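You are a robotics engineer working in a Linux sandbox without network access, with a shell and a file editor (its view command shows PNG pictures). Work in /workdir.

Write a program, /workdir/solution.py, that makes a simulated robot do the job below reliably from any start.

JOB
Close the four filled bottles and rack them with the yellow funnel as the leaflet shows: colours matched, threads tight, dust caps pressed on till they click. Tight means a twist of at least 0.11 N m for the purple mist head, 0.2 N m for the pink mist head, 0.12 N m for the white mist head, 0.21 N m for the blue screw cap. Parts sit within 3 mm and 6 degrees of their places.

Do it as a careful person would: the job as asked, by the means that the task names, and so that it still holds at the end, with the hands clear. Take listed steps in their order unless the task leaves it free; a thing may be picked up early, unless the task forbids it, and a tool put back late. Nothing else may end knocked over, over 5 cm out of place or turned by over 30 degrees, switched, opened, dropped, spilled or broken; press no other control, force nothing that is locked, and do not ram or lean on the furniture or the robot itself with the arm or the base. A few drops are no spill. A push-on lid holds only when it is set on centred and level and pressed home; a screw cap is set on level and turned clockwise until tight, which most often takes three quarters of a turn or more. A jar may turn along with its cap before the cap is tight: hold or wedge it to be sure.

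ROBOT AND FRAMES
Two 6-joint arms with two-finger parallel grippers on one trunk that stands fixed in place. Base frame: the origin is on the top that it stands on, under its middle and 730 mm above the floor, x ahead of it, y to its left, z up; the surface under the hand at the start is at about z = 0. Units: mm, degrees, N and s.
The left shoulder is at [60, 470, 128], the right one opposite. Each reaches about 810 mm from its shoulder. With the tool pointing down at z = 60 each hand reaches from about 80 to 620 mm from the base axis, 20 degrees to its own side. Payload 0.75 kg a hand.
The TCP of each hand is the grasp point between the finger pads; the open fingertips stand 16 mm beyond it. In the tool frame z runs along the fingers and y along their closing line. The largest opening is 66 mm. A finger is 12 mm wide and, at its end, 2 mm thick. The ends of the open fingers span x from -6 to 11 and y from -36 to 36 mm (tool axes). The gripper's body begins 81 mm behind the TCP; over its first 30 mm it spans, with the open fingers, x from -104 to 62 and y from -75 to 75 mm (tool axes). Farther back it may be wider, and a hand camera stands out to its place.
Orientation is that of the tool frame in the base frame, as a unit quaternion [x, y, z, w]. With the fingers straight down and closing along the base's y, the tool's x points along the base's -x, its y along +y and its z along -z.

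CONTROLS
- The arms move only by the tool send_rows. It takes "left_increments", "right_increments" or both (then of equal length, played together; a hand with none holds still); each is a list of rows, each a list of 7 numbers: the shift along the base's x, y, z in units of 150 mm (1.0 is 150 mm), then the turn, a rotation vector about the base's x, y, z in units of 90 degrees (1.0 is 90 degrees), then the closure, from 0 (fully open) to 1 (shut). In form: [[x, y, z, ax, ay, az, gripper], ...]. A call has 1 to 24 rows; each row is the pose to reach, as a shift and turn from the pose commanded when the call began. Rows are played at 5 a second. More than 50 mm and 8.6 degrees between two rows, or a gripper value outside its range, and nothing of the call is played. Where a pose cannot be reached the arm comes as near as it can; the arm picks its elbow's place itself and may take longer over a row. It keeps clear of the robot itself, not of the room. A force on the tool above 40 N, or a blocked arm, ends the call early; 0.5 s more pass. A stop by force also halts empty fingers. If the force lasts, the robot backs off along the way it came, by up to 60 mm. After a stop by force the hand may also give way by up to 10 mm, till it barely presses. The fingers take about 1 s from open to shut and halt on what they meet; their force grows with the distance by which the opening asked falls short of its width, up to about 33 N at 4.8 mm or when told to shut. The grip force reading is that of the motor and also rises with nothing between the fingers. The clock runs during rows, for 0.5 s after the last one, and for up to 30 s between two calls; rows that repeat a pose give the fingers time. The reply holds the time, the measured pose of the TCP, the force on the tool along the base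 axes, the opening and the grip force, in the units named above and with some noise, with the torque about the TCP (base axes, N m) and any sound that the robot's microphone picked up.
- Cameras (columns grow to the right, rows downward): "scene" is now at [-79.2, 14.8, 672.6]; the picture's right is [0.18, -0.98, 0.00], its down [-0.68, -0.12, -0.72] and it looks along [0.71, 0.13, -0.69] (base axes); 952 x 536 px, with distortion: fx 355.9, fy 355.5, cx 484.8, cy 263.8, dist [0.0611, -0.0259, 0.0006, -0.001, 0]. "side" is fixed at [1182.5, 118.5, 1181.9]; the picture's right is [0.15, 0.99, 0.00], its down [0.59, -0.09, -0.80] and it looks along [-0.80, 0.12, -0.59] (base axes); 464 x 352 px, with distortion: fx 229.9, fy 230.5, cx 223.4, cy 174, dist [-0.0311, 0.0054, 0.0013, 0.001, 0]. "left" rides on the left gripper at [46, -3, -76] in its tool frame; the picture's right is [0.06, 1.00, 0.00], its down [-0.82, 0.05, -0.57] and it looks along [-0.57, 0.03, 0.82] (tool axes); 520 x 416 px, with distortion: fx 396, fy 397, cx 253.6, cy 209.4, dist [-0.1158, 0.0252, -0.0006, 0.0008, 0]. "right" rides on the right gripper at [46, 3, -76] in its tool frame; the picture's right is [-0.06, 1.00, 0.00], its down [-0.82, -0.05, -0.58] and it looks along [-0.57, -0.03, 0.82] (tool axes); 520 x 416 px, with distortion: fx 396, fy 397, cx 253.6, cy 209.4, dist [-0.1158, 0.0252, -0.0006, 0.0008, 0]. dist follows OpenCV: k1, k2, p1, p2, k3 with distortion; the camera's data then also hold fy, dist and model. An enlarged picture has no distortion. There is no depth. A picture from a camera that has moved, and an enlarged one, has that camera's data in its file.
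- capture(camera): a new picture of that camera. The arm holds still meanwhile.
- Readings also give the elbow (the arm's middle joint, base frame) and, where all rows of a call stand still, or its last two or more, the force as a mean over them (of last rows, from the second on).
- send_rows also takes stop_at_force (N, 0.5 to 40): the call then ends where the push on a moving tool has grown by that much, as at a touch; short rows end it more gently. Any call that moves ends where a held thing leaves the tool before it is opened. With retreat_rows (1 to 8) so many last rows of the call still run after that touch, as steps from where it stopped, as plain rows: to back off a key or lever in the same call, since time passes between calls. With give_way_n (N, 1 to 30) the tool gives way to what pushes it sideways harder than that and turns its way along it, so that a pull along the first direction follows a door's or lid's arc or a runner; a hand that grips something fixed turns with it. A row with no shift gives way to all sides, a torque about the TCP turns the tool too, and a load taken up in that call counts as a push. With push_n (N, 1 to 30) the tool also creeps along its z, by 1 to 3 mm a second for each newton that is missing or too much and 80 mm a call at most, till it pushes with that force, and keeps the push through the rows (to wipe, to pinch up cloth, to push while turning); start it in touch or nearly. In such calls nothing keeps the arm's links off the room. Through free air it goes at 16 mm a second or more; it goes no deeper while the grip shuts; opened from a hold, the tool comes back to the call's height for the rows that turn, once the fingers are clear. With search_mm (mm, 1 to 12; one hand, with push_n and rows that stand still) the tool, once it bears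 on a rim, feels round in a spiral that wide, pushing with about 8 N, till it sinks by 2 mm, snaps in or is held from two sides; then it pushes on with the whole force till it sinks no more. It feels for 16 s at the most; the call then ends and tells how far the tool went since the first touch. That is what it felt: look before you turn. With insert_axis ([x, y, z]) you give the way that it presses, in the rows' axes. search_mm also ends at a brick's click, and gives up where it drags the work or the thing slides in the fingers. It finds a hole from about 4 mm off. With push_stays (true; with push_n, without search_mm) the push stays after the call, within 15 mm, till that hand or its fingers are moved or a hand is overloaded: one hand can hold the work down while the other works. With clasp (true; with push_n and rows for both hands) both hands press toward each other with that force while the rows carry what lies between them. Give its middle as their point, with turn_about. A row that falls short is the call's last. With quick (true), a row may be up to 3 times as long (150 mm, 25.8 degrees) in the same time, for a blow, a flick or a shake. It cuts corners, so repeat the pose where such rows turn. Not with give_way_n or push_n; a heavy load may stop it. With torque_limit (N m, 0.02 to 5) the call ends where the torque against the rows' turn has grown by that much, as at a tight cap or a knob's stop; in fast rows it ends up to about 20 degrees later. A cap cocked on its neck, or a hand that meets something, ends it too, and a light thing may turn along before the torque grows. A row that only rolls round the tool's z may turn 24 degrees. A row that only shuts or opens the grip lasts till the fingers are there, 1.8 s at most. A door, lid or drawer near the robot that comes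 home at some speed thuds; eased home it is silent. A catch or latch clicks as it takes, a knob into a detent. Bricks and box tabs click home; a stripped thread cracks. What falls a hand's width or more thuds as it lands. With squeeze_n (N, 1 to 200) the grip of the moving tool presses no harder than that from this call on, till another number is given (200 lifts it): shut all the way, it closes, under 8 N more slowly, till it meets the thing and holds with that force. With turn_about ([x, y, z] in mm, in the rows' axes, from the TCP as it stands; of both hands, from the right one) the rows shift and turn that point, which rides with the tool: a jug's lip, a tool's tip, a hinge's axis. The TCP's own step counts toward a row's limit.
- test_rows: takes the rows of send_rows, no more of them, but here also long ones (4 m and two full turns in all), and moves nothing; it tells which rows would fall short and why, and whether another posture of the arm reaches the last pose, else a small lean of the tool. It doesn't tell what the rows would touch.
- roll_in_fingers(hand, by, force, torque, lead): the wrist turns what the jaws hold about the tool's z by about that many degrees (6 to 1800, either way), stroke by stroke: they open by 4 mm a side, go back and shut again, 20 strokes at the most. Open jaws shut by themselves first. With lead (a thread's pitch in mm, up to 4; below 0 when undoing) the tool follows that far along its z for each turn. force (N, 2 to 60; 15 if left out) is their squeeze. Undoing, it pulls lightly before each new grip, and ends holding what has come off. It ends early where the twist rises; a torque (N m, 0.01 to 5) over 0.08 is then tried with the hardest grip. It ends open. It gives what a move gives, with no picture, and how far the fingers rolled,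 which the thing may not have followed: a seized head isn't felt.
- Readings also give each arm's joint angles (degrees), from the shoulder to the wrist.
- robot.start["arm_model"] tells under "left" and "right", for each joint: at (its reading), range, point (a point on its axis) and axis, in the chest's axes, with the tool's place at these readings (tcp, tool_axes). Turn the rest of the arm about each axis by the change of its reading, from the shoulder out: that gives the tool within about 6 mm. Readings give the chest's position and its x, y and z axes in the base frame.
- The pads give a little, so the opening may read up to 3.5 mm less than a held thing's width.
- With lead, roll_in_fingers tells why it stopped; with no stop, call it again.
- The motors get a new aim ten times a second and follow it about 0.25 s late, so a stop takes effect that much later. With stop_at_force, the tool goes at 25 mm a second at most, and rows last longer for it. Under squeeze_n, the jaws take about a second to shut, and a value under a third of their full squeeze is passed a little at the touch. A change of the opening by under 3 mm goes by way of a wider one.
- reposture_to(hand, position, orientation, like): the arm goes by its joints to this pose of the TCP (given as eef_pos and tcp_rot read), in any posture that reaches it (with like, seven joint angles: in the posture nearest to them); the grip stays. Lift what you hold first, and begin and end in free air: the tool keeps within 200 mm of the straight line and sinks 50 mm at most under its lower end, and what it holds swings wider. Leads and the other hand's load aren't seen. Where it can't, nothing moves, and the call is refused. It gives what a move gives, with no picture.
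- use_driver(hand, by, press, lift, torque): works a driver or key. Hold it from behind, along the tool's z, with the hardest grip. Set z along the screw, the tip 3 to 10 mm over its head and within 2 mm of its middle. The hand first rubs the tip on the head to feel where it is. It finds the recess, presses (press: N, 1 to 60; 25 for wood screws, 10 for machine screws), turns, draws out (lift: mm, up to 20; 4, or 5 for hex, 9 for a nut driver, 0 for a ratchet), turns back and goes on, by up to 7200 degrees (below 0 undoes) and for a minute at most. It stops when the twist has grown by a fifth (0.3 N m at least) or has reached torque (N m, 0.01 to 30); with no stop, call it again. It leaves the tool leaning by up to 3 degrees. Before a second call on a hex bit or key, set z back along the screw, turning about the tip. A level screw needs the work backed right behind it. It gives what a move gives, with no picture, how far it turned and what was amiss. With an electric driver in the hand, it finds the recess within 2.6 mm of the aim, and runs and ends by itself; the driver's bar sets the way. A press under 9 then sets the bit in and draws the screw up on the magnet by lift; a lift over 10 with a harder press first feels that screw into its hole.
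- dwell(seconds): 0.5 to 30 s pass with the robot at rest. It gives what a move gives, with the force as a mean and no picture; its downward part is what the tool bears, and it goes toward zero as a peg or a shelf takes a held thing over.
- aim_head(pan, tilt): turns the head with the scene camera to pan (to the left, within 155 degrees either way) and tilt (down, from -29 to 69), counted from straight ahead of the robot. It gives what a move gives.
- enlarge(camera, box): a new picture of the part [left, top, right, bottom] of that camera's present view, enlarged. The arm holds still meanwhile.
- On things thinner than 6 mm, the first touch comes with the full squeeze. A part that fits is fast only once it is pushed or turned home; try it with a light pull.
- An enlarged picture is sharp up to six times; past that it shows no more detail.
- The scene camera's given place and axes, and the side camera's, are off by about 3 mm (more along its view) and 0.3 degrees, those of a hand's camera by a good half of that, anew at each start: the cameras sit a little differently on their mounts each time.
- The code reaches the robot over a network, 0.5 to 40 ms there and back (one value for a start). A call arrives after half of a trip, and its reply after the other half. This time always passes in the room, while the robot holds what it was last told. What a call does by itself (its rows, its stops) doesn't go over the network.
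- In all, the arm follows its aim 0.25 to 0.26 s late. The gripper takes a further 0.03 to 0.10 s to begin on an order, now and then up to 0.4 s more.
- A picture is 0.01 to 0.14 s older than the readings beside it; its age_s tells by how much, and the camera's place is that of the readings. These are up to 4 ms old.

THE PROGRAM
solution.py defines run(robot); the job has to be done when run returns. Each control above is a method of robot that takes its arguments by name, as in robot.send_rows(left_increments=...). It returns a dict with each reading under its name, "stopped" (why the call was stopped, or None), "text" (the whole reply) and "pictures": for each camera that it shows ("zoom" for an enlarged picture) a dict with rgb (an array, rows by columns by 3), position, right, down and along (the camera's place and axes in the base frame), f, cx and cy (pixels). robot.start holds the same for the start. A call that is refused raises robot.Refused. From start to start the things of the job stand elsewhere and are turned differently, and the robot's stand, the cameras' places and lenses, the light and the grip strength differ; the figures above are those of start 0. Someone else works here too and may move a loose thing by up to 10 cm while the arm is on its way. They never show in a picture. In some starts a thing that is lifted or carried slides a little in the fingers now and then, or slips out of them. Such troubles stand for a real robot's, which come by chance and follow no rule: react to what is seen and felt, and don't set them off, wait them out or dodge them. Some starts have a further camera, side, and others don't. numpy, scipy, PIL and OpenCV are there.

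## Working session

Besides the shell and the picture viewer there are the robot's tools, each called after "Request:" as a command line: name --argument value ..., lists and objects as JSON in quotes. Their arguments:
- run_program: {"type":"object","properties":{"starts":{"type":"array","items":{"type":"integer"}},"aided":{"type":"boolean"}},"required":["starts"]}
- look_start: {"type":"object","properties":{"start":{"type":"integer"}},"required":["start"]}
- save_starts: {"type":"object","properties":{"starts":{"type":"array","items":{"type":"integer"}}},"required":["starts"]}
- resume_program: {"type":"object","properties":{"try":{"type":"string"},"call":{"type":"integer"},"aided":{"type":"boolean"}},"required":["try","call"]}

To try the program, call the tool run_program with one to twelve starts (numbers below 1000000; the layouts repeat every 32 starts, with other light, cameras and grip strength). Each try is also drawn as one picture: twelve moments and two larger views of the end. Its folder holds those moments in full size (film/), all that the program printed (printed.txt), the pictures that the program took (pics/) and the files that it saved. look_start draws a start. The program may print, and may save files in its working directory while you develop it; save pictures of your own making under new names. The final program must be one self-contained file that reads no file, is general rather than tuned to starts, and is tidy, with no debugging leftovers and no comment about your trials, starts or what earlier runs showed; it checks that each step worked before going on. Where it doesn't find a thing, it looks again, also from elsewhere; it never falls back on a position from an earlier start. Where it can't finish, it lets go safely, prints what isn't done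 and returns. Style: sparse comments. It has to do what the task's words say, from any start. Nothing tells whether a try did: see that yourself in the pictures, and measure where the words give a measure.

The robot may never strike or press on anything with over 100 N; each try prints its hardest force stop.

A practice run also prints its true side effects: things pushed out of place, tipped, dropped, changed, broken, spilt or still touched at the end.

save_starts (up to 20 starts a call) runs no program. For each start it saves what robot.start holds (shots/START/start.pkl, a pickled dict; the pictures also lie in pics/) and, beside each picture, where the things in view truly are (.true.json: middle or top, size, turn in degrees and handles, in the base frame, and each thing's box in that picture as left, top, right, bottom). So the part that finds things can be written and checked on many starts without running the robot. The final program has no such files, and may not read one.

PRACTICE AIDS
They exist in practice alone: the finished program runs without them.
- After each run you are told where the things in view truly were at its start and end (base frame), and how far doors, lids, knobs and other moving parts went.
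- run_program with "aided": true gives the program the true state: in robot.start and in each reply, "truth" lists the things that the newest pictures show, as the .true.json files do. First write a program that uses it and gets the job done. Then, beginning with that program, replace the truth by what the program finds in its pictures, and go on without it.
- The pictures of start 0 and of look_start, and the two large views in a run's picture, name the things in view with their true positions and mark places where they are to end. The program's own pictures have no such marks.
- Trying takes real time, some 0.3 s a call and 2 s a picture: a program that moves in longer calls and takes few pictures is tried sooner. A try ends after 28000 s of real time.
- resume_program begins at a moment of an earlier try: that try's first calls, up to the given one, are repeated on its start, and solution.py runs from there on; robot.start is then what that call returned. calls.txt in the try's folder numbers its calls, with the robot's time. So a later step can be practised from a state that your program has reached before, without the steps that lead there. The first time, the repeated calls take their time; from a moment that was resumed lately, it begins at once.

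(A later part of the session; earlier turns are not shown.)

```bash
cd /workdir && cat src/60_job.py src/99_run.py; cat dev/tr.py dev/xa.py dev/rec.py
```

```text
# ---------------------------------------------------------------- the job

STEPS = [["purple-banded bottle", "pink-banded bottle", "white-banded bottle", "refill bottle"], ["yellow funnel"],
         [colour + " mist head" for colour in COLOURS], ["blue screw cap"], [colour + " dust cap" for colour in COLOURS]]
CAPS = DUST_CAP, SCREW_CAP
# Degrees that the wrist rolls to either side and that a thread runs freely; its lead in mm a degree.
WRIST, FREE_RUN, LEAD = 165, {HEAD: 480, SCREW_CAP: 390}, 3 / 360


class Job(Handler):
    def free_places(self, part, count):
        """Free places on the mat, the roomiest first."""
        places = vec(*[self.board.point(x, y, 8) for x in (-45, -20, 10, 40) for y in range(-180, 181, 20)
                       if x < 0 or y > 70])
        others = [thing for thing in self.neighbours(part) if thing is not self.rack]
        free = clearance(places[:, None] + UP * vec(45, 90)[:, None], 0, others, 150, False) - part.shape.radius
        worth = np.where(free > 10, free - 0.1 * norm(places - part.p), -np.inf)
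        return places[best_apart(worth, places, 60, count)]

    def standing_seats(self, part, count=6):
        if part.shape in HANGING:
            return [seat for seat in self.stand_holes(part) if part.shape.radius <
                    min(thing.distance(seat.p * (1, 1, 0) + UP * 125) for thing in self.neighbours(part))]
        return [Seat(p) for p in self.free_places(part, count)]

    def lying_seats(self, part):
        tilt = min(part.shape.tilts, key=lambda tilt: abs(tilt - 90))
        for place, heading in itertools.product(self.free_places(part, 4), rad([90, 135, 45, 180, 225, 270, 0, 315])):
            axis = about(2, heading) @ about(1, rad(tilt)) @ UP
            yield Seat(self.resting(part.shape, place, axis), axis=axis)

    def first_plan(self, part, seats, then=lambda part: True):
        """The first of the seats that a hand can take the part to, and from which the next move can be made."""
        picks = list(self.picks(part))
        for seat in seats if picks else ():
            plan = self.plan(part, seat, picks)
            if plan and then(part.moved(seat.p, seat.axis)):
                return plan, seat
        return None

    def set_aside(self, part, plan, seat):
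        self.pick(part, plan)
        self.put(plan.arm, lambda: seat)
        self.let_go(plan.arm)
        part.p, part.axis = seat.p, seat.axis
        part.ends_known = False
        self.withdraw(plan.arm, part)
        self.confirm(part, self.look(plan.arm))

    def stand_up(self, cap):
        """Stands a cap that lies or is upside down on its open end; tells whether that could be done."""
        for _ in range(6):
            if not cap.ends_known and (cap.shape is SCREW_CAP or abs(cap.axis[2]) < 0.6):
                self.tell_ends(cap)
            if angle_between(cap.axis, UP) < 50:
                return True
            way = (self.first_plan(cap, self.standing_seats(cap))
                   or self.first_plan(cap, self.lying_seats(cap), lambda c: self.first_plan(c, self.standing_seats(c, 2))))
            if way is None:
                return False
            self.set_aside(cap, *way)
        return False

    def bring(self, part):
        """Takes a part to its seat, if need be by way of another place; gives the hand, which still holds it."""
        def direct(part):
            return self.plan(part, self.seat(part))

        for _ in range(3):
            if part.shape in CAPS and not self.stand_up(part):
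                break
            plan = direct(part)
            if plan:
                self.pick(part, plan)
                self.put(plan.arm, lambda: self.seat(part))
                return plan.arm
            way = self.first_plan(part, self.standing_seats(part), direct)
            if way is None and part.shape in HANGING:
                way = self.first_plan(part, self.lying_seats(part), direct)
            if way is None:
                break
            self.set_aside(part, *way)
        part.margin /= 2
        raise Trouble("no hand has room to take the %s" % part.name)

    def install(self, part):
        """Brings a part to its seat, unless it is there, makes it fast and checks it."""
        self.heard = ""
        if not self.seated(part):
            part.turned, part.fast = 0.0, False
            arm = self.bring(part)
        elif part.shape in SINK and not part.fast:
            arm = self.come_over(self.nearer_arm(part.p), part)
        else:
            self.done.add(part)
            return
        if part.shape is DUST_CAP:
            self.press_home(arm)
        self.let_go(arm)
        part.p, part.axis = self.home(part), UP
        if part.shape in SINK:
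            self.peel(arm, part)
        if part.name in TIGHT:
            arm = self.come_over(arm, part)
            self.screw(arm, part)
        self.withdraw(arm, part)
        part.fast |= part.shape is DUST_CAP and self.clicked()
        self.glance()
        self.confirm(part, self.look(arm))
        if not self.seated(part):
            raise Lost("the %s is not on its seat" % part.name)
        if part.shape in SINK and not part.fast:
            raise Trouble("the %s is not fast" % part.name)
        self.done.add(part)
        self.align()

    def clicked(self):
        return max(self.heard.rfind("snap"), self.heard.rfind("click")) > self.heard.rfind("pop")

    def press_home(self, arm):
        if arm.held is None:
            self.fingers(arm, 0, squeeze_n=arm.hold.squeeze)
        for force in 8, 13, 18, 23, 28:
            self.bear(arm, -UP * force)
            if self.clicked():
                return

    def screwing_pose(self, arm, part, roll):
        """The tool's pose over a cap on its neck, with the last joint at this angle, and the room to its limits."""
        foot = self.seat(part).p - UP * min(part.turned * LEAD, SINK[part.shape])
        p, R = grasp_pose(foot, UP, HOLDS[part.shape][0], 0.0, 0.0)
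        q = arm.joints_for(p, R)[0]
        q, room = arm.joints_for(p, about(2, q[5] - rad(roll)) @ R)
        return arm.true(q) + (room,)

    def come_over(self, arm, part):
        """Brings an open hand, pointing down, round a cap on its neck; gives that hand."""
        hold = HOLDS[part.shape][0]
        p, R, room = self.screwing_pose(arm, part, 0)
        near = norm(arm.pose()[0] - p) < 20
        if not near or angle_between(arm.pose()[1][:, 2], -UP) > 4:
            if near:
                self.withdraw(arm, part)
            if room < rad(3):
                arm = self.other(arm)
            self.park(self.other(arm))
            arm.closure = 1 - opening(hold) / 66
            p, R, room = self.screwing_pose(arm, part, -WRIST)
            self.travel(arm, arm.joints_for(p + UP * BACK, R)[0])
            self.look(arm)
            self.glide(arm, *self.screwing_pose(arm, part, -WRIST)[:2], 60)
        arm.hold = hold
        return arm

    def stroke(self, arm, part, lean):
        """Turns a cap as far as the wrist goes or till it is tight, and tells whether it is. The bottle is
        kept from turning along by a press and, near the thread's end, by leaning it till it jams in its hole."""
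        bottle, need = self.seat(part).host, TIGHT[part.name]

        def level():
            p, R = arm.pose()
            return np.r_[centre[:2], p[2]], swing(R[:, 2], -UP) @ R

        def turn_to(angle, step):
            return self.roll(arm, angle, step, (angle - np.degrees(arm.q[5])) * LEAD, torque_limit=need + 0.04)

        self.roll(arm, -WRIST)
        centre = self.screwing_pose(arm, part, 0)[0]
        self.settle(arm, centre, level()[1], 1.2)
        if norm(arm.pose()[0] - centre) > 6:
            raise Trouble("the fingers did not get round the %s" % part.name)
        self.fingers(arm, 0, squeeze_n=200 if need > 0.15 else 24)
        if abs(arm.gap - arm.hold.width + 1) > 3:
            raise Lost("the fingers did not close on the %s" % part.name)
        self.bear(arm, -UP * 16)
        free = min(FREE_RUN[part.shape] - part.turned, 2 * WRIST)
        tight = free > 20 and turn_to(free - WRIST, 22)
        if not tight and arm.q[5] < rad(WRIST - 60):
            T = turn(self.rack.R[:, 0] * rad(lean if bottle.shape is REFILL else -lean))
            (p, R), pivot = level(), bottle.at(8)
            self.bear(arm, -UP * 15, arm.joints_for(pivot + T @ (p - pivot), T @ R)[0])
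            while not tight and arm.q[5] < rad(WRIST - 20):
                tight = turn_to(min(np.degrees(arm.q[5]) + 160, WRIST), 8)
        part.turned += np.degrees(arm.q[5]) + WRIST
        if tight and part.turned < FREE_RUN[part.shape] / 2:
            self.roll(arm, -WRIST)
            part.turned, tight = 0, False
        self.straight(arm, *level(), 60, free=False)
        self.let_go(arm)
        return tight

    def peel(self, arm, part):
        """A fingertip can cling to a cap and draw it aside; tipping the open hand about that tip frees it."""
        p, R = arm.pose()
        for angle in 12, 20, -15:
            aside = (self.relocate(part, self.look(arm)).part.p - arm.pose()[0]) @ R[:, 1]
            if abs(aside) < 4:
                return
            tip = p + R @ (0, np.sign(aside) * arm.gap / 2, 14)
            T = turn(R[:, 0] * np.sign(aside) * rad(angle))
            tipped = tip + T @ (p - tip), T @ R
            if arm.joints_for(*tipped)[1] > 0:
                self.straight(arm, *tipped, 60, free=False)
                self.straight(arm, p, R, 60, free=False)

    def screw(self, arm, part):
        for lean in 7, 7, 8, 8.5, 9, 9, 9:
            part.fast = bool(self.stroke(arm, part, lean))
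            self.peel(arm, part)
            if part.fast:
                return

    def set_down(self, arm):
        """Stands what a hand holds on a safe place, or else lays it on the mat as it is held."""
        part, (p, R) = arm.held, arm.pose()
        sunk = [seat.p[2] + seat.rise + 14 - part.p[2] for seat in self.berths(part) if norm((seat.p - part.p)[:2]) < 25]
        self.straight(arm, p + UP * max(sunk + [1]), R, 60)
        for seat in self.standing_seats(part)[:2] + [arm.origin]:
            try:
                return self.put(arm, lambda: seat)
            except Trouble:
                if arm.held is None:
                    raise
        place = [*self.free_places(part, 1), arm.origin.p][0]
        skin = np.vstack([finger_points(arm.gap), part.shape.skin @ frame(arm.grip[1]).T + arm.grip[0]]) @ R.T
        p = place - UP * skin[:, 2].min()
        self.travel(arm, arm.joints_for(p + UP * 100, R)[0])
        self.lower(arm, p, R, [25, 12, 6, 1])

    def free_hands(self, part):
        for arm in self.arms:
            if arm.held:
                self.set_down(arm)
            if arm.hold and arm.gap < opening(arm.hold) - 3:
                self.let_go(arm)
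            if arm.hold and arm.pose()[0][2] < 200:
                self.withdraw(arm, part)

    def recover(self, part, trouble):
        """Frees the hands after a mishap, and finds the part again if it was lost.
        A dust cap that did not fit may be upside down; taken to be so, it is laid down and looked at."""
        lost, misfit, part.ends_known = isinstance(trouble, Lost), isinstance(trouble, Misfit), False
        for _ in range(3):
            print(trouble)
            try:
                self.free_hands(part)
                break
            except Trouble as another:
                trouble, lost = another, lost or isinstance(another, Lost)
        else:
            raise trouble
        if lost:
            self.find(part)
        elif misfit and part.shape is DUST_CAP:
            part.p, part.axis = part.at(part.shape.height), -part.axis

    def persist(self, action, parts):
        """Does the action to all the parts; one that fails is taken up again after the others."""
        waiting, mishaps = list(parts), 0
        while waiting:
            part = waiting.pop(0)
            try:
                action(part)
            except Trouble as trouble:
                self.recover(part, trouble)
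                waiting.append(part)
                mishaps += 1
                if mishaps > 4 + len(parts):
                    raise Trouble("the %s could not be put in place" % part.name)

    def inspect(self):
        """Looks at the rack from two sides, and takes up again what does not show in its place."""
        views = [view for y in (-70, 60) for view in self.looks_at(self.rack.point(0, y, 70), 300, vec(-0.3, -0.25, 1), self.right)]
        for part in self.wanted:
            fit = self.refit(part, self.sights(part, views))
            if fit.seen > 0.5 and quality(fit) < 0.4:
                self.find(part)
                if not self.seated(part):
                    self.done.discard(part)

    def work(self):
        self.survey()
        for _ in range(2):
            for step in STEPS:
                for cap in self.wanted:
                    if cap.shape in CAPS and cap not in self.done and angle_between(cap.axis, UP) > 50:
                        self.persist(self.stand_up, [cap])
                self.persist(self.install, [self.parts[name] for name in step if self.parts[name] not in self.done])
            self.inspect()
            if len(self.done) == len(self.wanted):
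                break

    def leave(self):
        """Lets go of everything and takes the hands away."""
        for arm in self.arms:
            safely(self.free_hands, arm.held or self.wanted[0])
            safely(self.park, arm)


def safely(action, *arguments):
    try:
        action(*arguments)
    except Exception as error:
        print("Stopped: %s" % error)


def run(robot):
    job = Job(robot)
    safely(job.work)
    job.leave()
    left = [part.name for part in job.wanted if part not in job.done]
    print("Not done: " + ", ".join(left) if left else "All four bottles are closed and racked with the funnel.")

# ======== dev tracer
import os, traceback
class Abort(Exception): pass
def r1(v,n=1): return '['+' '.join(('%.*f'%(n,x)).replace('-0.0','0.0') for x in np.ravel(v))+']'
class Tr(Job):
    LIMIT=3600; SKIP=()
    def __init__(s,robot):
        s.f=open('out.txt','w'); s.T0=time.time(); s.nv=0; s.off=np.zeros(3); s.tag=''; s.depth=0; os.makedirs('v',exist_ok=True)
        super().__init__(robot)
    def say(s,*a): print('%d|%.0f'%(len(s.robot.log),s.reply['t']),*a,file=s.f,flush=True)
    def call(s,control,**kw):
        if time.time()-s.T0>s.LIMIT: raise Abort('wall limit')
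        r=super().call(control,**kw)
        known=('t:','left','right','chest','head pan')
        extra=' / '.join(l for l in r['text'].split('\n') if l.strip() and not l.startswith(known))
        if control=='send_rows' and (r['stopped'] or 'sound' in extra.lower() or 'hear' in extra.lower()): 'torque grew' in extra or s.say('  !!',extra[:110])
        return r
    def err(s,P):
        t=s.robot.truth.get(P.name)
        if t is None or P.p is None: return '(no truth)'
        return 'e%s t%.0f/%.0f'%(r1(P.at(P.shape.height/2)-vec(*t['centre'])-s.off,0),angle_between(P.axis,UP),t.get('tilt',0))
    def dump(s,v,cam):
        s.nv+=1; v.id=s.nv
        d=dict(png=cv2.imencode('.png',v.rgb)[1],p=v.p,R=v.R,f=v.f,c=v.c,dist=v.dist,blocked=np.packbits(v.blocked>0),camera=cam,tag=s.tag,call=len(s.robot.log),casts=dict(s.casts),
          fit=getattr(v,'fit',None),off=s.off,truth=dict(s.robot.truth),poses=[f.pose for f in (s.rack,s.board,s.leaflet)],done=[P.name for P in s.done],
          parts={n:(P.p,P.axis,P.merit) for n,P in s.parts.items()},
          arms=[dict(q=a.q,gap=a.gap,errors=a.errors,mount_p=a.mount_p,mount_R=a.mount_R,grip=a.grip,hold=a.hold and tuple(a.hold),held=a.held and a.held.name) for a in s.arms])
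        pickle.dump(d,open('v/%03d.pkl'%s.nv,'wb'))
    def look(s,arm):
        v=super().look(arm); s.dump(v,arm.name)
        if not v.fit[3] and v.fit[1]>20: s.say('  v%d weak landmark fit %d/%d %.2f'%(v.id,*v.fit[:3]))
        return v
    def zoom(s,arm,view,c,w):
        v=super().zoom(arm,view,c,w); s.dump(v,arm.name if arm else 'scene'); return v
    def find_fixtures(s):
        super().find_fixtures(); t=s.robot.truth
        yb=round((s.rack.p[1]+90)/50)*50-90; s.off=s.rack.p-(210,yb,0); s.say('fixtures',r1(s.rack.pose,2),r1(s.board.pose,2),r1(s.leaflet.pose,2))
    def survey(s):
        s.tag='survey'; super().survey()
        s.say('survey w%.0f'%(time.time()-s.T0),' | '.join('%s%s %s'%(P.name[:3],P.name.split()[-1][0].upper(),'MISSING' if P.p is None else '%.2f %s'%(P.merit,s.err(P) if P in s.wanted else '')) for P in s.parts.values()))
    def find(s,P,views=()):
        s.tag='find '+P.name; s.say(' find',P.name,'merit %.2f'%P.merit,'v%d'%s.nv); super().find(P,views); s.say(' found',P.name,'%.2f'%P.merit,s.err(P),'v%d'%s.nv)
    def glance(s):
        b={P:P.p for P in s.placed()}; r=s.rack.pose; tag=s.tag; s.tag='glance'; super().glance(); s.tag=tag
        if norm(s.rack.pose-r)>0: s.say('  glance v%d rack moved'%s.nv,r1((s.rack.pose-r)*(1,1,57.3)))
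        for P,p in b.items():
            if P not in s.done and P.p is not None and not s.seated(P) and not any(P is a.held for a in s.arms) and (P.p is None or norm(P.p-p)>1): s.say('  glance v%d'%s.nv,P.name,'moved',None if P.p is None else r1(P.p-p),s.err(P))
    def pick(s,P,pl):
        s.tag='pick '+P.name; s.say('PICK',P.name,r1(P.p,0),r1(P.axis),pl.arm.name,'tilt %.0f low %.1f skew %d cost %.0f'%(np.degrees(pl.tilt),pl.hold.low,pl.hold.skew,pl.cost),'w%.0f'%(time.time()-s.T0)); super().pick(P,pl)
    def relocate(s,P,v):
        fit=super().relocate(P,v); s.say('  fit v%d %.2f*%.2f moved %s'%(s.nv,fit.paint,fit.edges,r1(fit.part.middle()-P.middle())),s.err(fit.part)); return fit
    def fingers(s,arm,gap,**kw):
        super().fingers(arm,gap,**kw)
        if gap==0: s.say('  shut gap %.1f F%s'%(arm.gap,r1(arm.force,0)))
    def check_grip(s,arm,v):
        P=arm.held; g=arm.grip; slid=super().check_grip(arm,v); fit,fits=s.dbg
        s.say('  grip v%d %.2f*%.2f%s gap %.1f dmid %s daxis %.1f'%(v.id,fit.paint,fit.edges,'' if fit is fits[0] else ' ALT(%.2f)'%quality(fits[0]),arm.gap,r1(arm.grip[0]-g[0]+(arm.grip[1]-g[1])*P.shape.middle),angle_between(g[1],arm.grip[1])),s.err(P)); return slid
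    def aim(s,arm,seat_of,R):
        s.tag='aim '+arm.held.name; h=seat_of().host; b=h and h.p; out=super().aim(arm,seat_of,R)
        if h: s.say('  host moved',r1(h.p-b),s.err(h))
        return out
    def lower(s,arm,p,R,hs):
        m=arm.pose()[0]-p; left=super().lower(arm,p,R,hs); s.say('  lower from',r1(m),'to',r1(arm.pose()[0]-p),'F',r1(arm.force,0)); return left
    def bear(s,arm,push,q=None,rows=2):
        r=super().bear(arm,push,q,rows)
        if s.tag.startswith('press'): s.say('  bear',r1(push,0),'z %.1f F'%arm.pose()[0][2],r1(arm.force,0))
        return r
    def press_home(s,arm):
        s.tag='press'; s.say('  press z %.1f'%arm.pose()[0][2]); r=super().press_home(arm); s.tag=''; return r
    def tru(s,*parts):
        T=s.robot.truth
        return ' '.join('%s t%d y%d'%(r1(vec(*T[P.name]['centre'])+s.off-s.home(P)-UP*P.shape.height/2,0),T[P.name]['tilt'],T[P.name]['yaw']) for P in parts if P.name in T)
    def hook_on(s,arm,seat,p,R,att):
        way=(-1)**att; P=arm.held; H=seat.host; o=[]; stem=seat.rise-NECK; mouth=p+R@(arm.grip[0]+arm.grip[1]*stem)+UP*NECK; side=np.cross(UP,unit((mouth-arm.shoulder)*(1,1,0)))*way; orig=s.follow
        def st(*a,**k):
            r=orig(*a,**k); c=P.at(stem)-mouth
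            o.append('(%.1f %.1f %.1f F%.0f b%d)'%(c@side,c@np.cross(UP,side),c[2],arm.force[2],s.robot.truth.get(H.name,{}).get('tilt',-1))); return r
        s.follow=st
        try: r=super().hook_on(arm,seat,p,R,att)
        finally: del s.follow
        s.say('  HOOK',P.name[:3],att,'OK' if r else 'NO',len(o),' '.join(o[-4 if r else -3:]),s.tru(P)); return r
    def stroke(s,arm,P,lean):
        r=super().stroke(arm,P,lean); s.say('  stroke %.0f %s'%(P.turned,'TIGHT' if r else ''),s.tru(s.seat(P).host,P)); return r
    def install(s,P):
        super().install(P); s.say('DONE',P.name,s.tru(P))
    def inspect(s):
        s.tag='inspect'; super().inspect(); s.say('INSPECTED',len(s.done))
    def roll(s,arm,to,*a,**kw):
        r=super().roll(arm,to,*a,**kw)
        if kw: p,R=arm.pose(); s.say('   roll %.0f z %.1f lean %.1f Tz %.2f F%s'%(np.degrees(arm.q[5]),p[2],angle_between(R[:,2],-UP),arm.torque[2],r1(arm.force,0)),'STOP' if r else '')
        return r
    def screw(s,arm,P):
        s.tag='screw '+P.name; s.say(' SCREW',P.name,'w%.0f'%(time.time()-s.T0))
        return super().screw(arm,P)
    def confirm(s,P,v):
        return super().confirm(P,v)
    def withdraw(s,arm,P):
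        s.tag='confirm '+P.name; return super().withdraw(arm,P)
    def tell_ends(s,P):
        s.tag='ends '+P.name; a=P.axis; super().tell_ends(P); s.say(' ends',P.name,'v%d'%s.nv,'FLIP' if a@P.axis<0 else 'keep',r1(P.axis),r1(s.dbg,2),s.err(P))
    def set_aside(s,P,pl,seat):
        s.say('ASIDE',P.name,'to',r1(seat.p,0),r1(seat.axis)); return super().set_aside(P,pl,seat)
    def recover(s,P,t):
        s.say('RECOVER',str(t)[:150]); s.tag='recover'; super().recover(P,t)
def trace(robot,cls=Tr):
    robot=Rec(robot).fill(); B=cls(robot)
    try: B.work(); B.leave(); B.say('FINISHED w%.0f'%(time.time()-B.T0))
    except BaseException as e:
        B.say('EXC',repr(e),*['%s:%d'%(f.name,f.lineno) for f in traceback.extract_tb(e.__traceback__)][-7:])
    B.f.close(); robot.save()
class X(Tr):
    LIMIT=4500
def run(robot): trace(robot,X)
import pickle, time
def strip(r): return {k:(v if k!='pictures' else {c:{a:b for a,b in p.items() if a!='rgb'} for c,p in v.items()}) for k,v in r.items()}
class Rec:
    """dev only: logs every call so that a run can be replayed offline"""
    def __init__(s,robot): s.robot=robot; s.start=robot.start; s.log=[]; s.Refused=robot.Refused; s.truth={}; s.note(robot.start)
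    def fill(s):
        s.start=dict(s.start); s.start['pictures']=dict(s.start.get('pictures') or {})
        if 'left_eef_pos' not in s.start or 'left' not in s.start['pictures']: s.start={**s.start,**s.dwell(seconds=0.5),'pictures':s.start['pictures']}
        for c in 'left','right':
            if c not in s.start['pictures']: s.start['pictures'][c]=s.capture(camera=c)['pictures'][c]
        return s
    def note(s,r):
        for t in r.get('truth',[]): s.truth[t['name']]=t
    def __getattr__(s,name):
        def f(**kw):
            r=getattr(s.robot,name)(**kw); s.log.append((name,kw,strip(r))); s.note(r); return r
        return f
    def save(s,extra=None): pickle.dump((strip(s.start),s.log,extra),open('log.pkl','wb'))
np.set_printoptions(suppress=True,linewidth=200,precision=2)
```

```bash
cd /workdir && cat src/40_look.py src/45_find.py
```

```text
# ---------------------------------------------------------------- looking

BALL = unit(list(itertools.product((-1, -0.5, 0.5, 1), repeat=3)))


def block_fingers(view, arm):
    p, R = arm.pose()
    corners = vec((8, -1.5, 18), (-8, -1.5, 18), (8, 5, 18), (14, -1.5, -25), (-16, -1.5, -25), (14, 22, -25),
                  (16, -1.5, -55), (-25, -1.5, -55), (16, 30, -55)) + (0, arm.gap / 2, 0)
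    along = np.linspace(0, 1, 6)[:, None, None, None]
    for side in -1, 1:
        view.block(p + ((corners[:, None] * along + corners * (1 - along)) * (1, side, 1)) @ R.T)


def block_arm(view, arm):
    centres, radii = arm_balls(arm, arm.q, arm.gap)
    fingers = centres[radii == 0]
    groups = [fingers[side::2, None] + BALL * 3 for side in (0, 1)]
    groups += [centres[k] + BALL * (radii[k] * 1.15 + 5) for k in np.flatnonzero(radii)]
    for points in groups:
        if ((points - view.p) @ view.R[:, 2]).min() > 20:
            view.block(points)


class Looker(Mover):
    def hidden(self, X, eye, skip=()):
        """Which points lie behind something known."""
        hidden = np.zeros(X.shape[:-1], bool)
        for fixture in self.fixtures + [self.leaflet]:
            hidden |= fixture.hides(X, eye, -1.5)
        for part in self.placed():
            if part not in skip:
                hidden |= part.hides(X, eye, 1.5)
        return hidden

    def balance(self, view, camera):
        """Gives the view its tones: brightness, redness and blueness, measured against the mat."""
        X = vec(*[self.board.point(x, y, 8) for x in range(-65, 66, 10) for y in range(-210, 211, 15)])
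        u = view.pixel(X)
        u = u[view.sees(u) & ~self.hidden(X, view.p)]
        tones = np.log(view.soft + 6) @ np.array([[1 / 3, 1, 0], [1 / 3, -1, -1], [1 / 3, 0, 1]], "f4")
        if len(u) > 150 or camera not in self.casts:
            self.casts[camera] = np.nanmedian(sample(tones, u), 0)
        view.tones = tones - self.casts[camera]

    def look(self, arm):
        """A picture by a hand's camera, placed by the landmarks that it shows."""
        picture = self.call("capture", camera=arm.name)["pictures"][arm.name]
        arm.note_mount(picture)
        view = View(picture)
        view.p, view.R = view.expected = arm.camera(arm.q)
        block_fingers(view, arm)
        block_arm(view, self.other(arm))
        edges = np.concatenate([f.edges for f in self.fixtures])
        edges = edges[~self.hidden(edges[:, 0], view.p)]
        doubt = arm.camera_doubt() * 2 + np.diag([1.0] * 3 + [rad(0.25) ** 2] * 3)
        unsure = np.sqrt(np.diag(doubt)[3:].max()) * view.f[0] > 8
        fits = []
        for R in likely_turns(view, edges) if unsure else [view.R]:
            view.p, view.R = view.expected[0], R
            fits.append(locate_camera(view, edges, doubt, (12, 9, 6, 4, 3, 2)) + (view.p, view.R))
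        information, fitting, seen, share, p, R = max(fits, key=lambda fit: fit[1] * (fit[3] + 0.3))
        view.fit = fitting, seen, share, False  # DEV
        if (fitting > 30 and share > 0.15) if unsure else fitting > max(15, seen / 2):
            view.fit = fitting, seen, share, True  # DEV
            arm.learn(p, R, information)
        view.p, view.R = arm.camera(arm.q)
        self.balance(view, arm.name)
        return view

    def zoom(self, arm, view, centre, width):
        """An enlarged picture of about this width (mm) round a point of a view that was just taken."""
        half = np.clip(view.scale(centre) * width / 2, view.size[0] / 12, view.size[0] / 2 - 1)
        half = half * view.size / view.size[0]
        middle = np.clip(view.pixel(centre), half, view.size - half)
        box = [int(v) for v in np.r_[middle - half, middle + half]]
        camera = arm.name if arm else "scene"
        zoomed = View(self.call("enlarge", camera=camera, box=box)["pictures"]["zoom"])
        zoomed.p, zoomed.R = view.p, view.R
        for other in self.arms:
            (block_fingers if other is arm else block_arm)(zoomed, other)
        self.balance(zoomed, camera)
        return zoomed

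    def vantage(self, arm, target, distance, way=UP):
        """Brings a hand's camera to where it sees the target from about this direction."""
        ways = unit(unit(way) + self.random.normal(0, 0.25, (16, 1, 3)) * np.linspace(0, 1.5, 16)[:, None, None])
        R = frame(ways) @ about(2, rad(np.arange(0, 360, 15))) @ DOWN @ frame(unit(arm.mount_R @ (0, -0.2, 1))).T
        eyes = target + ways * distance
        q, room = arm.joints_for(eyes - R @ arm.mount_p, R)
        cost = norm((q - arm.q) * LEVERS) + 20 * angle_between(ways, way) + 4 * angle_between(R[..., 2], -UP)
        hidden = vec(*[any(f.hides(target + UP * 9, eye) for f in self.fixtures) for eye in eyes[:, 0]])
        usable = room > rad(3)
        q, cost = q[usable], (cost + 2000 * hidden[:, None])[usable]
        clear = self.hand_room(arm, q, 66, self.obstacles(arm)) > 25
        if not clear.any():
            raise Trouble("the %s hand cannot look there" % arm.name)
        self.travel(arm, q[clear][cost[clear].argmin()])

    def overview(self, centre, width):
        return self.zoom(None, self.scene, centre, width)

    def scene_view(self):
        view = View(self.call("capture", camera="scene")["pictures"]["scene"])
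        if self.scene:
            view.p, view.R = self.scene.p, self.scene.R
        return view

    def find_fixtures(self):
        """Finds the rack, the stand and the leaflet from the head, which then stays as it is."""
        for pan, tilt in (-15, 55), (-28, 50), (0, 48):
            self.call("aim_head", pan=pan, tilt=tilt)
            self.call("dwell", seconds=0.5)
            self.scene = None
            scene = self.scene = self.scene_view()
            shares = [self.find_fixture(scene, fixture, range(100, 600, 8)) for fixture in self.fixtures]
            view = self.overview((self.rack.p + self.board.p) / 2 + (20, 0, 20), 800)
            fit_fixtures(view, self.fixtures, (10, 6, 3, 2, 2), 1)
            scene.p, scene.R = view.p, view.R
            scene.grey = cv2.morphologyEx(scene.grey, cv2.MORPH_CLOSE, np.ones((5, 5)))
            if min(*shares, self.find_fixture(scene, self.leaflet, range(300, 700, 8))) > 0.3:
                return
            self.casts.clear()
        raise Trouble("the rack, the stand or the leaflet is not in view")

    def find_fixture(self, view, fixture, xs):
        fits = []
        for pose in search_fixture(view, fixture, xs, range(-450, 450, 8)):
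            fixture.place(pose)
            fits.append((fit_fixtures(view, [fixture], (7, 7, 5, 3, 2), 0.01)[0], fixture.pose))
        share, pose = max(fits, key=lambda fit: fit[0])
        fixture.place(pose)
        return share
# ---------------------------------------------------------------- finding the parts

Fit = collections.namedtuple("Fit", "part paint edges seen")
GRID = vec(*itertools.product(range(100, 620, 4), range(-620, 460, 4), [0]))
# Where a part's foot goes, how far above that it is free, the part that it sits on, and its axis there.
Seat = collections.namedtuple("Seat", "p rise host axis", defaults=(0, None, UP))
HANGING = {HEAD: 22, FUNNEL: 68}
SINK = {HEAD: 4.5, SCREW_CAP: 4.5, DUST_CAP: 6}
NECK = 7.5
SURE, LIKELY = 0.45, 0.2


def edge_places(view, part, u, du, paint, reach):
    """Where (mm outward) the picture has an edge near each point of a contour, and how clear it is."""
    pixels = np.median(norm(du))
    reach = max(reach, 1.5 / pixels)
    count = min(int(reach * pixels / 0.6), 20) + 3
    steps = np.arange(-count, count + 1) * reach / (count - 3)
    U = u[:, None] + du[:, None] * steps[:, None]
    aside = du[:, None, ::-1] * (1, -1) * max(0.7, 1.5 / pixels)
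    rgb = sample(view.soft, np.array([U - aside, U, U + aside])).mean(0)
    level = np.nan_to_num(rgb, nan=255).mean((1, 2))[:, None] + 20
    slope = norm(rgb[:, 3:-1] - rgb[:, 1:-3]) / level
    alike = sample(view.paint(part.colour), U, 0)[np.arange(len(u)), :, paint]
    favour = 0.3 + np.maximum(alike[:, :-4] - alike[:, 4:], 0)
    offset, height = peak(slope, steps[2:-2], reach * 0.8, 0.4, favour)
    return offset, ramp(height, 0.03, 0.1) * view.sees(u + du * offset[:, None])


def quality(fit):
    return fit.edges * (1 + fit.paint)


def looseness(shift, turn_by, R=np.eye(3)):
    """Information about a pose that is known to these millimetres and degrees along the axes R."""
    R = np.kron(np.eye(2), R)
    return R @ np.diag(np.r_[shift, rad(turn_by)] ** -2.0) @ R.T


def backed(X, eye, part, things):
    """Which points lie in line with a known thing of the part's colour."""
    far = X + (X - eye) * np.clip((X[..., 2:] - 9) / (eye[2] - X[..., 2:]), 0, 1)
    over = np.zeros(X.shape[:-1], bool)
    for thing in things:
        loose = isinstance(thing, Part)
        if loose and thing.colour == part.colour or part.colour == "white" and not (loose and thing.shape in PLAIN_SHAPES):
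            over |= thing.hides(far, eye, 0.5)
    return over


def roundness(cap, view, end):
    """How much better the outline of a lying cap fits a rounded than a sharp rim at one end."""
    radius, height, size = cap.shape.radius, cap.shape.height * (end > 0), view.scale(cap.p)
    slopes = np.gradient(cv2.GaussianBlur(view.soft, (0, 0), 0.7), axis=(0, 1))
    edges = np.sqrt(norm(np.concatenate(slopes, -1))).astype("f4")
    around = about(2, np.linspace(0, 2 * np.pi, 120))[:, :, 0] @ frame(cap.axis).T
    side = unit(np.cross(cap.axis, view.p - cap.p)) * (radius - 0.5)
    total = 0
    for rounding, sign in (1.5, 1), (0, -1):
        rings = [(rounding * (1 - np.cos(a)), rounding * (1 - np.sin(a))) for a in rad(range(0, 91, 15))] + [(0, 9)]
        u = view.pixel(np.concatenate([around * (radius - r) + cap.at(height - end * z) for r, z in rings]))
        drawn = cv2.polylines(np.zeros(edges.shape, "u1"), [cv2.convexHull((u * 16).astype("i4"))], True, 255, 1, cv2.LINE_AA, 4)
        drawn = cv2.GaussianBlur(drawn.astype("f4"), (0, 0), 0.8)
        for corner in view.pixel(cap.at(height - end * 0.5) + np.array([side, -side])).clip(0, view.size - 1):
            patches = [cv2.getRectSubPix(image, (int(size * width),) * 2, tuple(corner))
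                       for image, width in ((edges, 4.8), (drawn, 3))]
            total += sign * cv2.matchTemplate(*patches, cv2.TM_CCOEFF_NORMED).max()
    return total


def hollowness(cap, view, end):
    """How plainly an inner rim shows at one end of a cap."""
    around = about(2, np.linspace(0, 2 * np.pi, 40))[:, :, 0] @ frame(cap.axis).T * cap.shape.radius
    rings = cap.at(cap.shape.height * (end > 0)) + around * np.linspace(0.55, 0.92, 7)[:, None, None]
    tones = sample(view.tones, view.pixel(rings), 0)
    return np.median(norm(tones[2:] - tones[:-2]).max(0))


class Finder(Looker):
    def seat(self, part):
        """Where the leaflet has the part; None if what it goes on is not ready."""
        if part.shape in SINK:
            name, height, rise = {DUST_CAP: (part.colour + " mist head", 92, 13), SCREW_CAP: ("refill bottle", -NECK, NECK),
                                  HEAD: (part.colour + "-banded bottle", -72 - NECK, 72 + NECK)}[part.shape]
            host = self.parts[name]
            return Seat(host.at(height % host.shape.height), rise, host) if host in self.done else None
        floor = 10 if part.shape is FUNNEL else 8
        return Seat(self.rack.point(4, RACK_HOLES[part.colour][0], floor), 32 - floor)

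    def home(self, part):
        """Where the part's foot is when it has been made fast."""
        return self.seat(part).p - UP * SINK.get(part.shape, 0)

    def align(self):
        """The parts that are done are where the rack has them."""
        for part in self.wanted:
            if part in self.done:
                part.p, part.axis = self.home(part), UP

    def stand_holes(self, part):
        height = HANGING.get(part.shape)
        return [Seat(self.board.point(40, y, height), 94 - height) for y in STAND_HOLES if height]

    def berths(self, part):
        """The seats in which a part is sunk in something else."""
        seat = self.seat(part) if part.name in dict(WANTED) else None
        sinks = {0, SINK.get(part.shape, 0)} if seat else ()
        return self.stand_holes(part) + [seat._replace(p=seat.p - UP * sink, rise=seat.rise + sink) for sink in sinks]

    def berth(self, part):
        near = [seat for seat in self.berths(part) if norm(seat.p - part.p) < 8 and part.axis[2] > 0.97]
        return min(near, key=lambda seat: norm(seat.p - part.p), default=None)

    def neighbours(self, part):
        return self.fixtures + [self.leaflet] + [other for other in self.placed() if other.name != part.name]

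    def sights(self, part, views, spread=0.0):
        """The views that show some of a part, each with the known things in line with it."""
        centre, size = part.at(part.shape.height / 2), part.shape.height / 2 + part.shape.radius + spread
        probes = np.vstack([part.middle() + BALL[::3] * part.shape.radius, part.at(part.shape.height)])
        return [(view, [thing for thing in self.neighbours(part) if thing.hides(2 * centre - view.p, view.p, size)])
                for view in views if view.sees(view.pixel(probes)).any()]

    def outline_in(self, sight, part, p, axis, which=slice(None)):
        view, things = sight
        X, across, weight, paint = part.shape.contour(p, axis, view.p, which)
        u = view.pixel(X)
        weight = weight * view.sees(u)
        live = weight > 0
        for thing in things:
            weight[live] *= ~thing.hides(X[live], view.p, 1.0 if isinstance(thing, Part) else -1.0)
        return X, across, u, view.pixel(X + across) - u, weight, paint

    def paint_score(self, part, p, axis, sights, reach, most=200):
        """How well the part's colours end at its contour, for many poses at once; and how much of it is seen."""
        which = np.flatnonzero(part.shape.marks[:, 7])
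        which = which[::-(-len(which) // most)]
        paints = np.unique(part.shape.marks[which, 7])
        got = seen = np.zeros(p.shape[:-1] + paints.shape)
        for view, things in sights:
            X, _, u, du, weight, paint = self.outline_in((view, things), part, p, axis, which)
            both = np.array([u - du * (reach + 1.7 * (paint == LIQUID)[..., None]), u + du * reach])
            inside, outside = np.take_along_axis(sample(view.paint(part.colour), both, 0), paint[None, ..., None], -1)[..., 0]
            if part.colour == "white":
                outside = outside * ramp(np.abs(np.subtract(*sample(view.tones, both, 0)[..., 0])), 0.4, 0.1)
            contrast = np.where(backed(X, view.p, part, things) & (paint == OWN), inside * 0.3, inside - outside * 0.8)
            weight = weight[..., None] * (paint[..., None] == paints) / len(which) * 2
            got, seen = got + (weight * contrast[..., None]).sum(-2), seen + weight.sum(-2)
        score = np.maximum(got / (seen + 0.2 / len(paints)), 0.02).prod(-1) ** (1 / len(paints))
        return score * (1 if part.shape.opaque else 1.3), seen.sum(-1)

    def refine(self, part, sights, prior, pivot, reaches=(3, 2, 1.2, 0.8)):
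        """Fits a part's contour to the edges in the pictures; the prior is about its point at height 'pivot'."""
        centre, axis, moved = part.at(pivot), part.axis, np.zeros(6)
        share = 0.0
        for reach in reaches:
            rows = []
            for sight in sights:
                X, across, u, du, weight, paint = self.outline_in(sight, part, centre - axis * pivot, axis)
                k = weight > 0.25
                if k.sum() > 5:
                    offset, clear = edge_places(sight[0], part, u[k], du[k], paint[k], reach)
                    noise = np.hypot(0.35, 0.7 / norm(du[k]))
                    rows.append(np.c_[offset, noise, weight[k], clear, across[k], np.cross(X[k] - centre, across[k])])
            if not rows:
                break
            rows = np.concatenate(rows)
            offset, noise, weight, clear = rows[:, :4].T
            step, _, miss = robust_step(rows[:, 4:], offset, np.maximum(reach / 2, noise), prior, -moved,
                                        noise * 2 / np.sqrt(weight * clear + 1e-9))
            centre, axis, moved = centre + step[:3], turn(step[3:]) @ axis, moved + step
            share = np.sum(weight * clear * (np.abs(miss) < noise)) / weight.sum()
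        part = part.moved(centre - axis * pivot, axis)
        paint, seen = self.paint_score(part, part.p, part.axis, sights, 1.8)
        return Fit(part, float(paint), share, float(seen))

    def floor(self, shape, X):
        on_mat = (np.abs(self.board.own(X)[..., :2]) < (75, 220)).all(-1)
        on_rack = (np.abs(self.rack.own(X)[..., :2]) < (36, 161)).all(-1) & (shape in PLAIN_SHAPES)
        return 8.0 * on_mat + 32.0 * on_rack

    def resting(self, shape, middle, axis):
        """The feet of parts that rest with their middles over these points."""
        p = middle - axis * shape.middle
        skin = p[..., None, :] + shape.skin @ flip(frame(axis))
        return p - UP * (skin[..., 2] - self.floor(shape, skin)).min(-1)[..., None]

    def refit(self, part, sights, reaches=(3, 2, 1.2, 0.8)):
        """Refines the pose of a part that stands, lies or leans."""
        tilt = angle_between(part.axis, UP)
        prior = (looseness((6, 6, 0.5), (0.15, 0.15, 1)) if tilt < 3 or tilt > 177 else
                 looseness((6, 6, 1), (2, 2, 20)) if abs(tilt - 90) < 3 else looseness((6, 6, 2), (10, 10, 20)))
        return self.refine(part, sights, prior, part.shape.middle, reaches)

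    def relocate(self, part, view):
        """The best fit for a part within some millimetres of where it is thought to be."""
        sights = self.sights(part, [view], 10)
        shifts = [vec(x, y, 0) for x in range(-8, 9, 4) for y in range(-8, 9, 4) if x * x + y * y < 90]
        fits = [self.refit(part.moved(part.p + shift, part.axis), sights) for shift in shifts]
        return max(fits, key=lambda fit: quality(fit) - 0.01 * norm(fit.part.middle() - part.middle()))

    def pose_near(self, part, spot, views):
        """The best pose in which a part may rest near a spot."""
        shape, fits = part.shape, []
        sights = self.sights(part.moved(spot - UP * shape.middle, UP), views, 15)
        for tilt in shape.tilts:
            free = 0 < tilt < 180
            count = 150 if free else 50
            poses = np.c_[self.random.normal(spot[:2], 1 + shape.radius / 4, (count, 2)),
                          np.full(count, rad(tilt)), self.random.uniform(-np.pi, np.pi, count)]
            for reach, least in (4, 0.12), (3, 0.2), (2, 0.25), (1.5, 0.25):
                axis = (about(2, poses[:, 3]) @ about(1, poses[:, 2]))[..., 2]
                p = self.resting(shape, poses[:, :3] * (1, 1, 0), axis)
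                score = self.paint_score(part, p, axis, sights, reach, 50)[0]
                best = np.argsort(-score)[:6]
                if score[best[0]] < least:
                    break
                jitter = vec(0.6, 0.6, 0.02 * (free and tilt != 90), 0.06) * reach
                poses = np.r_[poses[best], self.random.normal(poses[best], jitter, (count // 12, 6, 4)).reshape(-1, 4)]
            else:
                fits.append(self.refit(part.moved(p[best[0]], axis[best[0]]), sights))
                if tilt == 0 and fits[0].paint > 0.6 and fits[0].edges > 0.75:
                    break
        return max(fits, key=self.merit, default=None)

    def merit(self, fit):
        part = fit.part
        skin = part.p + part.shape.skin @ frame(part.axis).T
        inside = 0 if self.berth(part) else min(thing.distance(skin).min() for thing in self.neighbours(part))
        upright = angle_between(part.axis, UP) < 3
        return fit.paint * fit.edges * ramp(inside, -5, -2.5) * (1 if upright else 0.9)

    def spots(self, part, views, cells, count, paint=OWN):
        """Places where blobs of the part's colour, or of its liquid, line up in the pictures."""
        shape = part.shape
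        height = shape.middle if shape.opaque or paint == LIQUID else np.mean(shape.marks[shape.marks[:, 7] == OWN, 1])
        X = cells + UP * (self.floor(shape, cells) + (height if shape.tilts[0] == 0 else 10))[:, None]
        got, seen = np.zeros(len(X)), np.zeros(len(X))
        for view in views:
            maps = view.paint(part.colour)
            if part.colour == "white":
                maps = maps * ramp(view.tones[..., :1], -0.7, 0.5)
            _, maps, liquid = cv2.split(cv2.resize(maps, None, fx=0.25, fy=0.25, interpolation=cv2.INTER_AREA))
            if paint == LIQUID:
                maps = np.maximum(liquid, maps * cv2.GaussianBlur(liquid, (0, 0), 3) * 2.5)
            u = view.pixel(X)
            k = np.flatnonzero(view.sees(u))
            k = k[~self.hidden(X[k], view.p)]
            k = k[~backed(X[k], view.p, part, self.neighbours(part) if paint == OWN else [])]
            if len(k):
                size = np.median(view.scale(X[k])) * shape.marks[:, 0].max() / 4
                blob = cv2.GaussianBlur(maps, (0, 0), size * 0.5) - cv2.GaussianBlur(maps, (0, 0), size * 1.6)
                got[k] += sample(blob, (u[k] - 1.5) / 4, 0)
                seen[k] += 1
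        score = got / (seen + 0.7)
        score[score < 0.05] = -np.inf
        return X[best_apart(score, X, shape.marks[:, 0].max() + 8, count)]

    def taken(self, part):
        return any(norm(other.middle() - part.middle()) < 8 for other in self.placed())

    def candidates(self, part, views, cells):
        for seat in self.berths(part):
            seated = part.moved(seat.p, UP)
            if norm(cells[:, :2] - seat.p[:2]).min() < 10 and not self.taken(seated):
                yield self.refit(seated, self.sights(seated, views))
        yield None
        for paint in [OWN] if part.shape.opaque else [LIQUID, OWN]:
            for spot in self.spots(part, views, cells, 6, paint):
                yield self.pose_near(part, spot, views)

    def search(self, parts, views, cells=GRID):
        """Gives the parts that show in the pictures their poses, the clearest first."""
        for enough in SURE, LIKELY:
            fits = []
            for part in (part for part in parts if part.p is None):
                best = 0
                for fit in self.candidates(part, views, cells):
                    if fit:
                        fits.append((self.merit(fit), part, fit.part))
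                        best = max(best, fits[-1][0])
                    if best > SURE or best > LIKELY and part.shape is HEAD and not fit:
                        break
            for merit, part, found in sorted(fits, key=lambda fit: -fit[0]):
                if part.p is None and merit > LIKELY * 0.7 and not self.taken(found):
                    fit = self.refit(found, self.sights(found, views), (1.2, 0.8))
                    if self.merit(fit) > (LIKELY if self.berth(found) else enough):
                        part.p, part.axis, part.merit = fit.part.p, fit.part.axis, self.merit(fit)

    def nearer_arm(self, X):
        return min(self.arms, key=lambda arm: norm(arm.shoulder - X) + 40 * (arm is self.left))

    def look_at(self, target, distance, way=UP, arm=None):
        arm = arm or self.nearer_arm(target)
        self.park(self.other(arm))
        self.vantage(arm, target, distance, way)
        return self.look(arm)

    def overviews(self):
        middle = (self.rack.p + self.board.p) / 2
        return [self.overview(middle + (50, y, 40), 800) for y in (-170, 260)]

    def looks_at(self, *arguments):
        """A list with the view, or an empty one where no hand gets there."""
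        try:
            return [self.look_at(*arguments)]
        except Trouble:
            return []

    def round_of_looks(self, spread=0.0):
        for arm, x, y, way in ((self.right, -70, -60, (-0.15, -0.25, 1)), (self.right, -70, -240, (0.25, 0, 1)),
                               (self.right, 90, -110, (0.1, -0.6, 1)), (self.right, 100, -150, (0.05, 0, 1)),
                               (self.right, 100, 70, (0, -0.2, 1)), (self.left, -60, 160, (0, 0.3, 1)),
                               (self.left, 20, 280, (0.2, 0.1, 1)), (self.left, 90, 160, (-0.1, 0.1, 1))):
            aside = self.random.normal(0, spread, 3) * (1, 1, 0)
            yield self.looks_at(self.board.point(x, y, 0), 360, way + aside, arm)

    def survey(self):
        for arm in self.arms:
            self.fold(arm)
        self.find_fixtures()
        views = sum(self.round_of_looks(), self.overviews())
        self.search(self.parts.values(), views)
        for part in self.wanted:
            if part.p is None or part.merit < 0.3 and not self.berth(part):
                self.find(part, views)

    def find(self, part, views=()):
        """Looks for a part, first where it was, then from the head, then from everywhere, and last from nearby."""
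        views, last, part.ends_known = list(views), part.p, False

        def looks():
            if last is not None:
                yield self.looks_at(last * (1, 1, 0), 330)
            for spread in 0.3 * bool(last is None), 0.45:
                for arm in self.arms:
                    self.park(arm)
                yield self.overviews()
                yield from self.round_of_looks(spread)

        for new in looks():
            views += new
            part.p = None
            self.search([part], views)
            if part.p is not None and part.merit < SURE:
                views += self.looks_at(part.middle(), 240, unit(self.nearer_arm(part.p).shoulder - part.p) * 0.3 + UP)
                part.p = None
                self.search([part], views)
            if part.p is not None:
                return
        raise Trouble("the %s was not found" % part.name)

    def follow_rack(self, view):
        rack, before = self.rack, self.rack.pose
        racked = [(part, rack.own(part.p)) for part in self.placed() if self.seated(part)]

        def fit():
            X = rack.edges[:, 0]
            shown = np.mean(view.sees(view.pixel(X)) & ~self.hidden(X, view.p))
            return fit_fixtures(view, [rack], (5, 3, 2, 2), 0.01, lambda X: self.hidden(X, view.p))[0], shown

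        share, shown = fit()
        if shown > 0.35 and share < 0.3 * shown:
            self.find_fixture(self.scene_view(), rack, np.arange(-112, 113, 8) + before[0])
            share, shown = fit()
        if share < max(0.2, 0.4 * shown) or norm((rack.pose - before) * (1, 1, 150)) < 0.5:
            rack.place(before)
        for part, own in racked:
            part.p = rack.point(*own)

    def seated(self, part):
        """Whether the part is on the seat that the leaflet gives it."""
        berth = self.berth(part)
        return bool(berth) and abs(self.rack.own(berth.p)[0]) < 20 and all(part is not arm.held for arm in self.arms)

    def glance(self):
        """Checks from the head whether the rack or a loose part has moved."""
        view = self.overview((self.rack.p + self.board.p) / 2 + (20, 0, 30), 800)
        self.follow_rack(view)
        for part in self.placed():
            if self.berth(part) or any(part is arm.held for arm in self.arms):
                continue
            fit = self.refit(part, self.sights(part, [view]), (2, 1))
            if fit.seen > 0.7 and fit.paint < 0.15:
                old = part.p, part.axis
                part.p = None
                self.search([part], [view], GRID[norm(GRID - old[0] * (1, 1, 0)) < 140])
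                if part.p is None:
                    part.p, part.axis = old
                else:
                    part.ends_known = False

    def confirm(self, part, view):
        """Checks in a view that a part is where it is thought to be, and corrects that."""
        fit = self.relocate(part, view)
        if quality(fit) < 0.55:
            raise Lost("the %s is not where it should be" % part.name)
        part.p, part.axis = fit.part.p, fit.part.axis

    def tell_ends(self, cap):
        """Looks at a cap from nearby, and turns its axis round if that points to the open end.
        A dust cap is see-through, so its ends only differ from the side."""
        by_outline = cap.shape is DUST_CAP
        ways = {end: unit(cap.axis * end + UP * 1.1) for end in (1, -1)}
        handy = UP + 0.2 * unit(self.nearer_arm(cap.p).shoulder - cap.p)
        end = max(ways, key=lambda end: cap.axis @ handy * end - self.hidden(cap.middle() + cap.axis * end * 8,
                                                                              cap.middle() + ways[end] * 240, [cap]))
        view = self.look_at(cap.middle(), 240, unit(UP - cap.axis * cap.axis[2]) if by_outline else ways[end])
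        self.confirm(cap, view)
        view = self.zoom(self.nearer_arm(cap.middle()), view, cap.middle(), 52)
        seen = self.refit(cap, self.sights(cap, [view]), (1.5, 1, 0.6, 0.4)).part
        self.dbg = (roundness(seen, view, 1), roundness(seen, view, -1), hollowness(seen, view, end), end)  # DEV
        if (roundness(seen, view, 1) < roundness(seen, view, -1) if by_outline else
                (hollowness(seen, view, end) > 0.3) == (end > 0)):
            cap.p, cap.axis = cap.at(cap.shape.height), -cap.axis
        cap.ends_known = True
```

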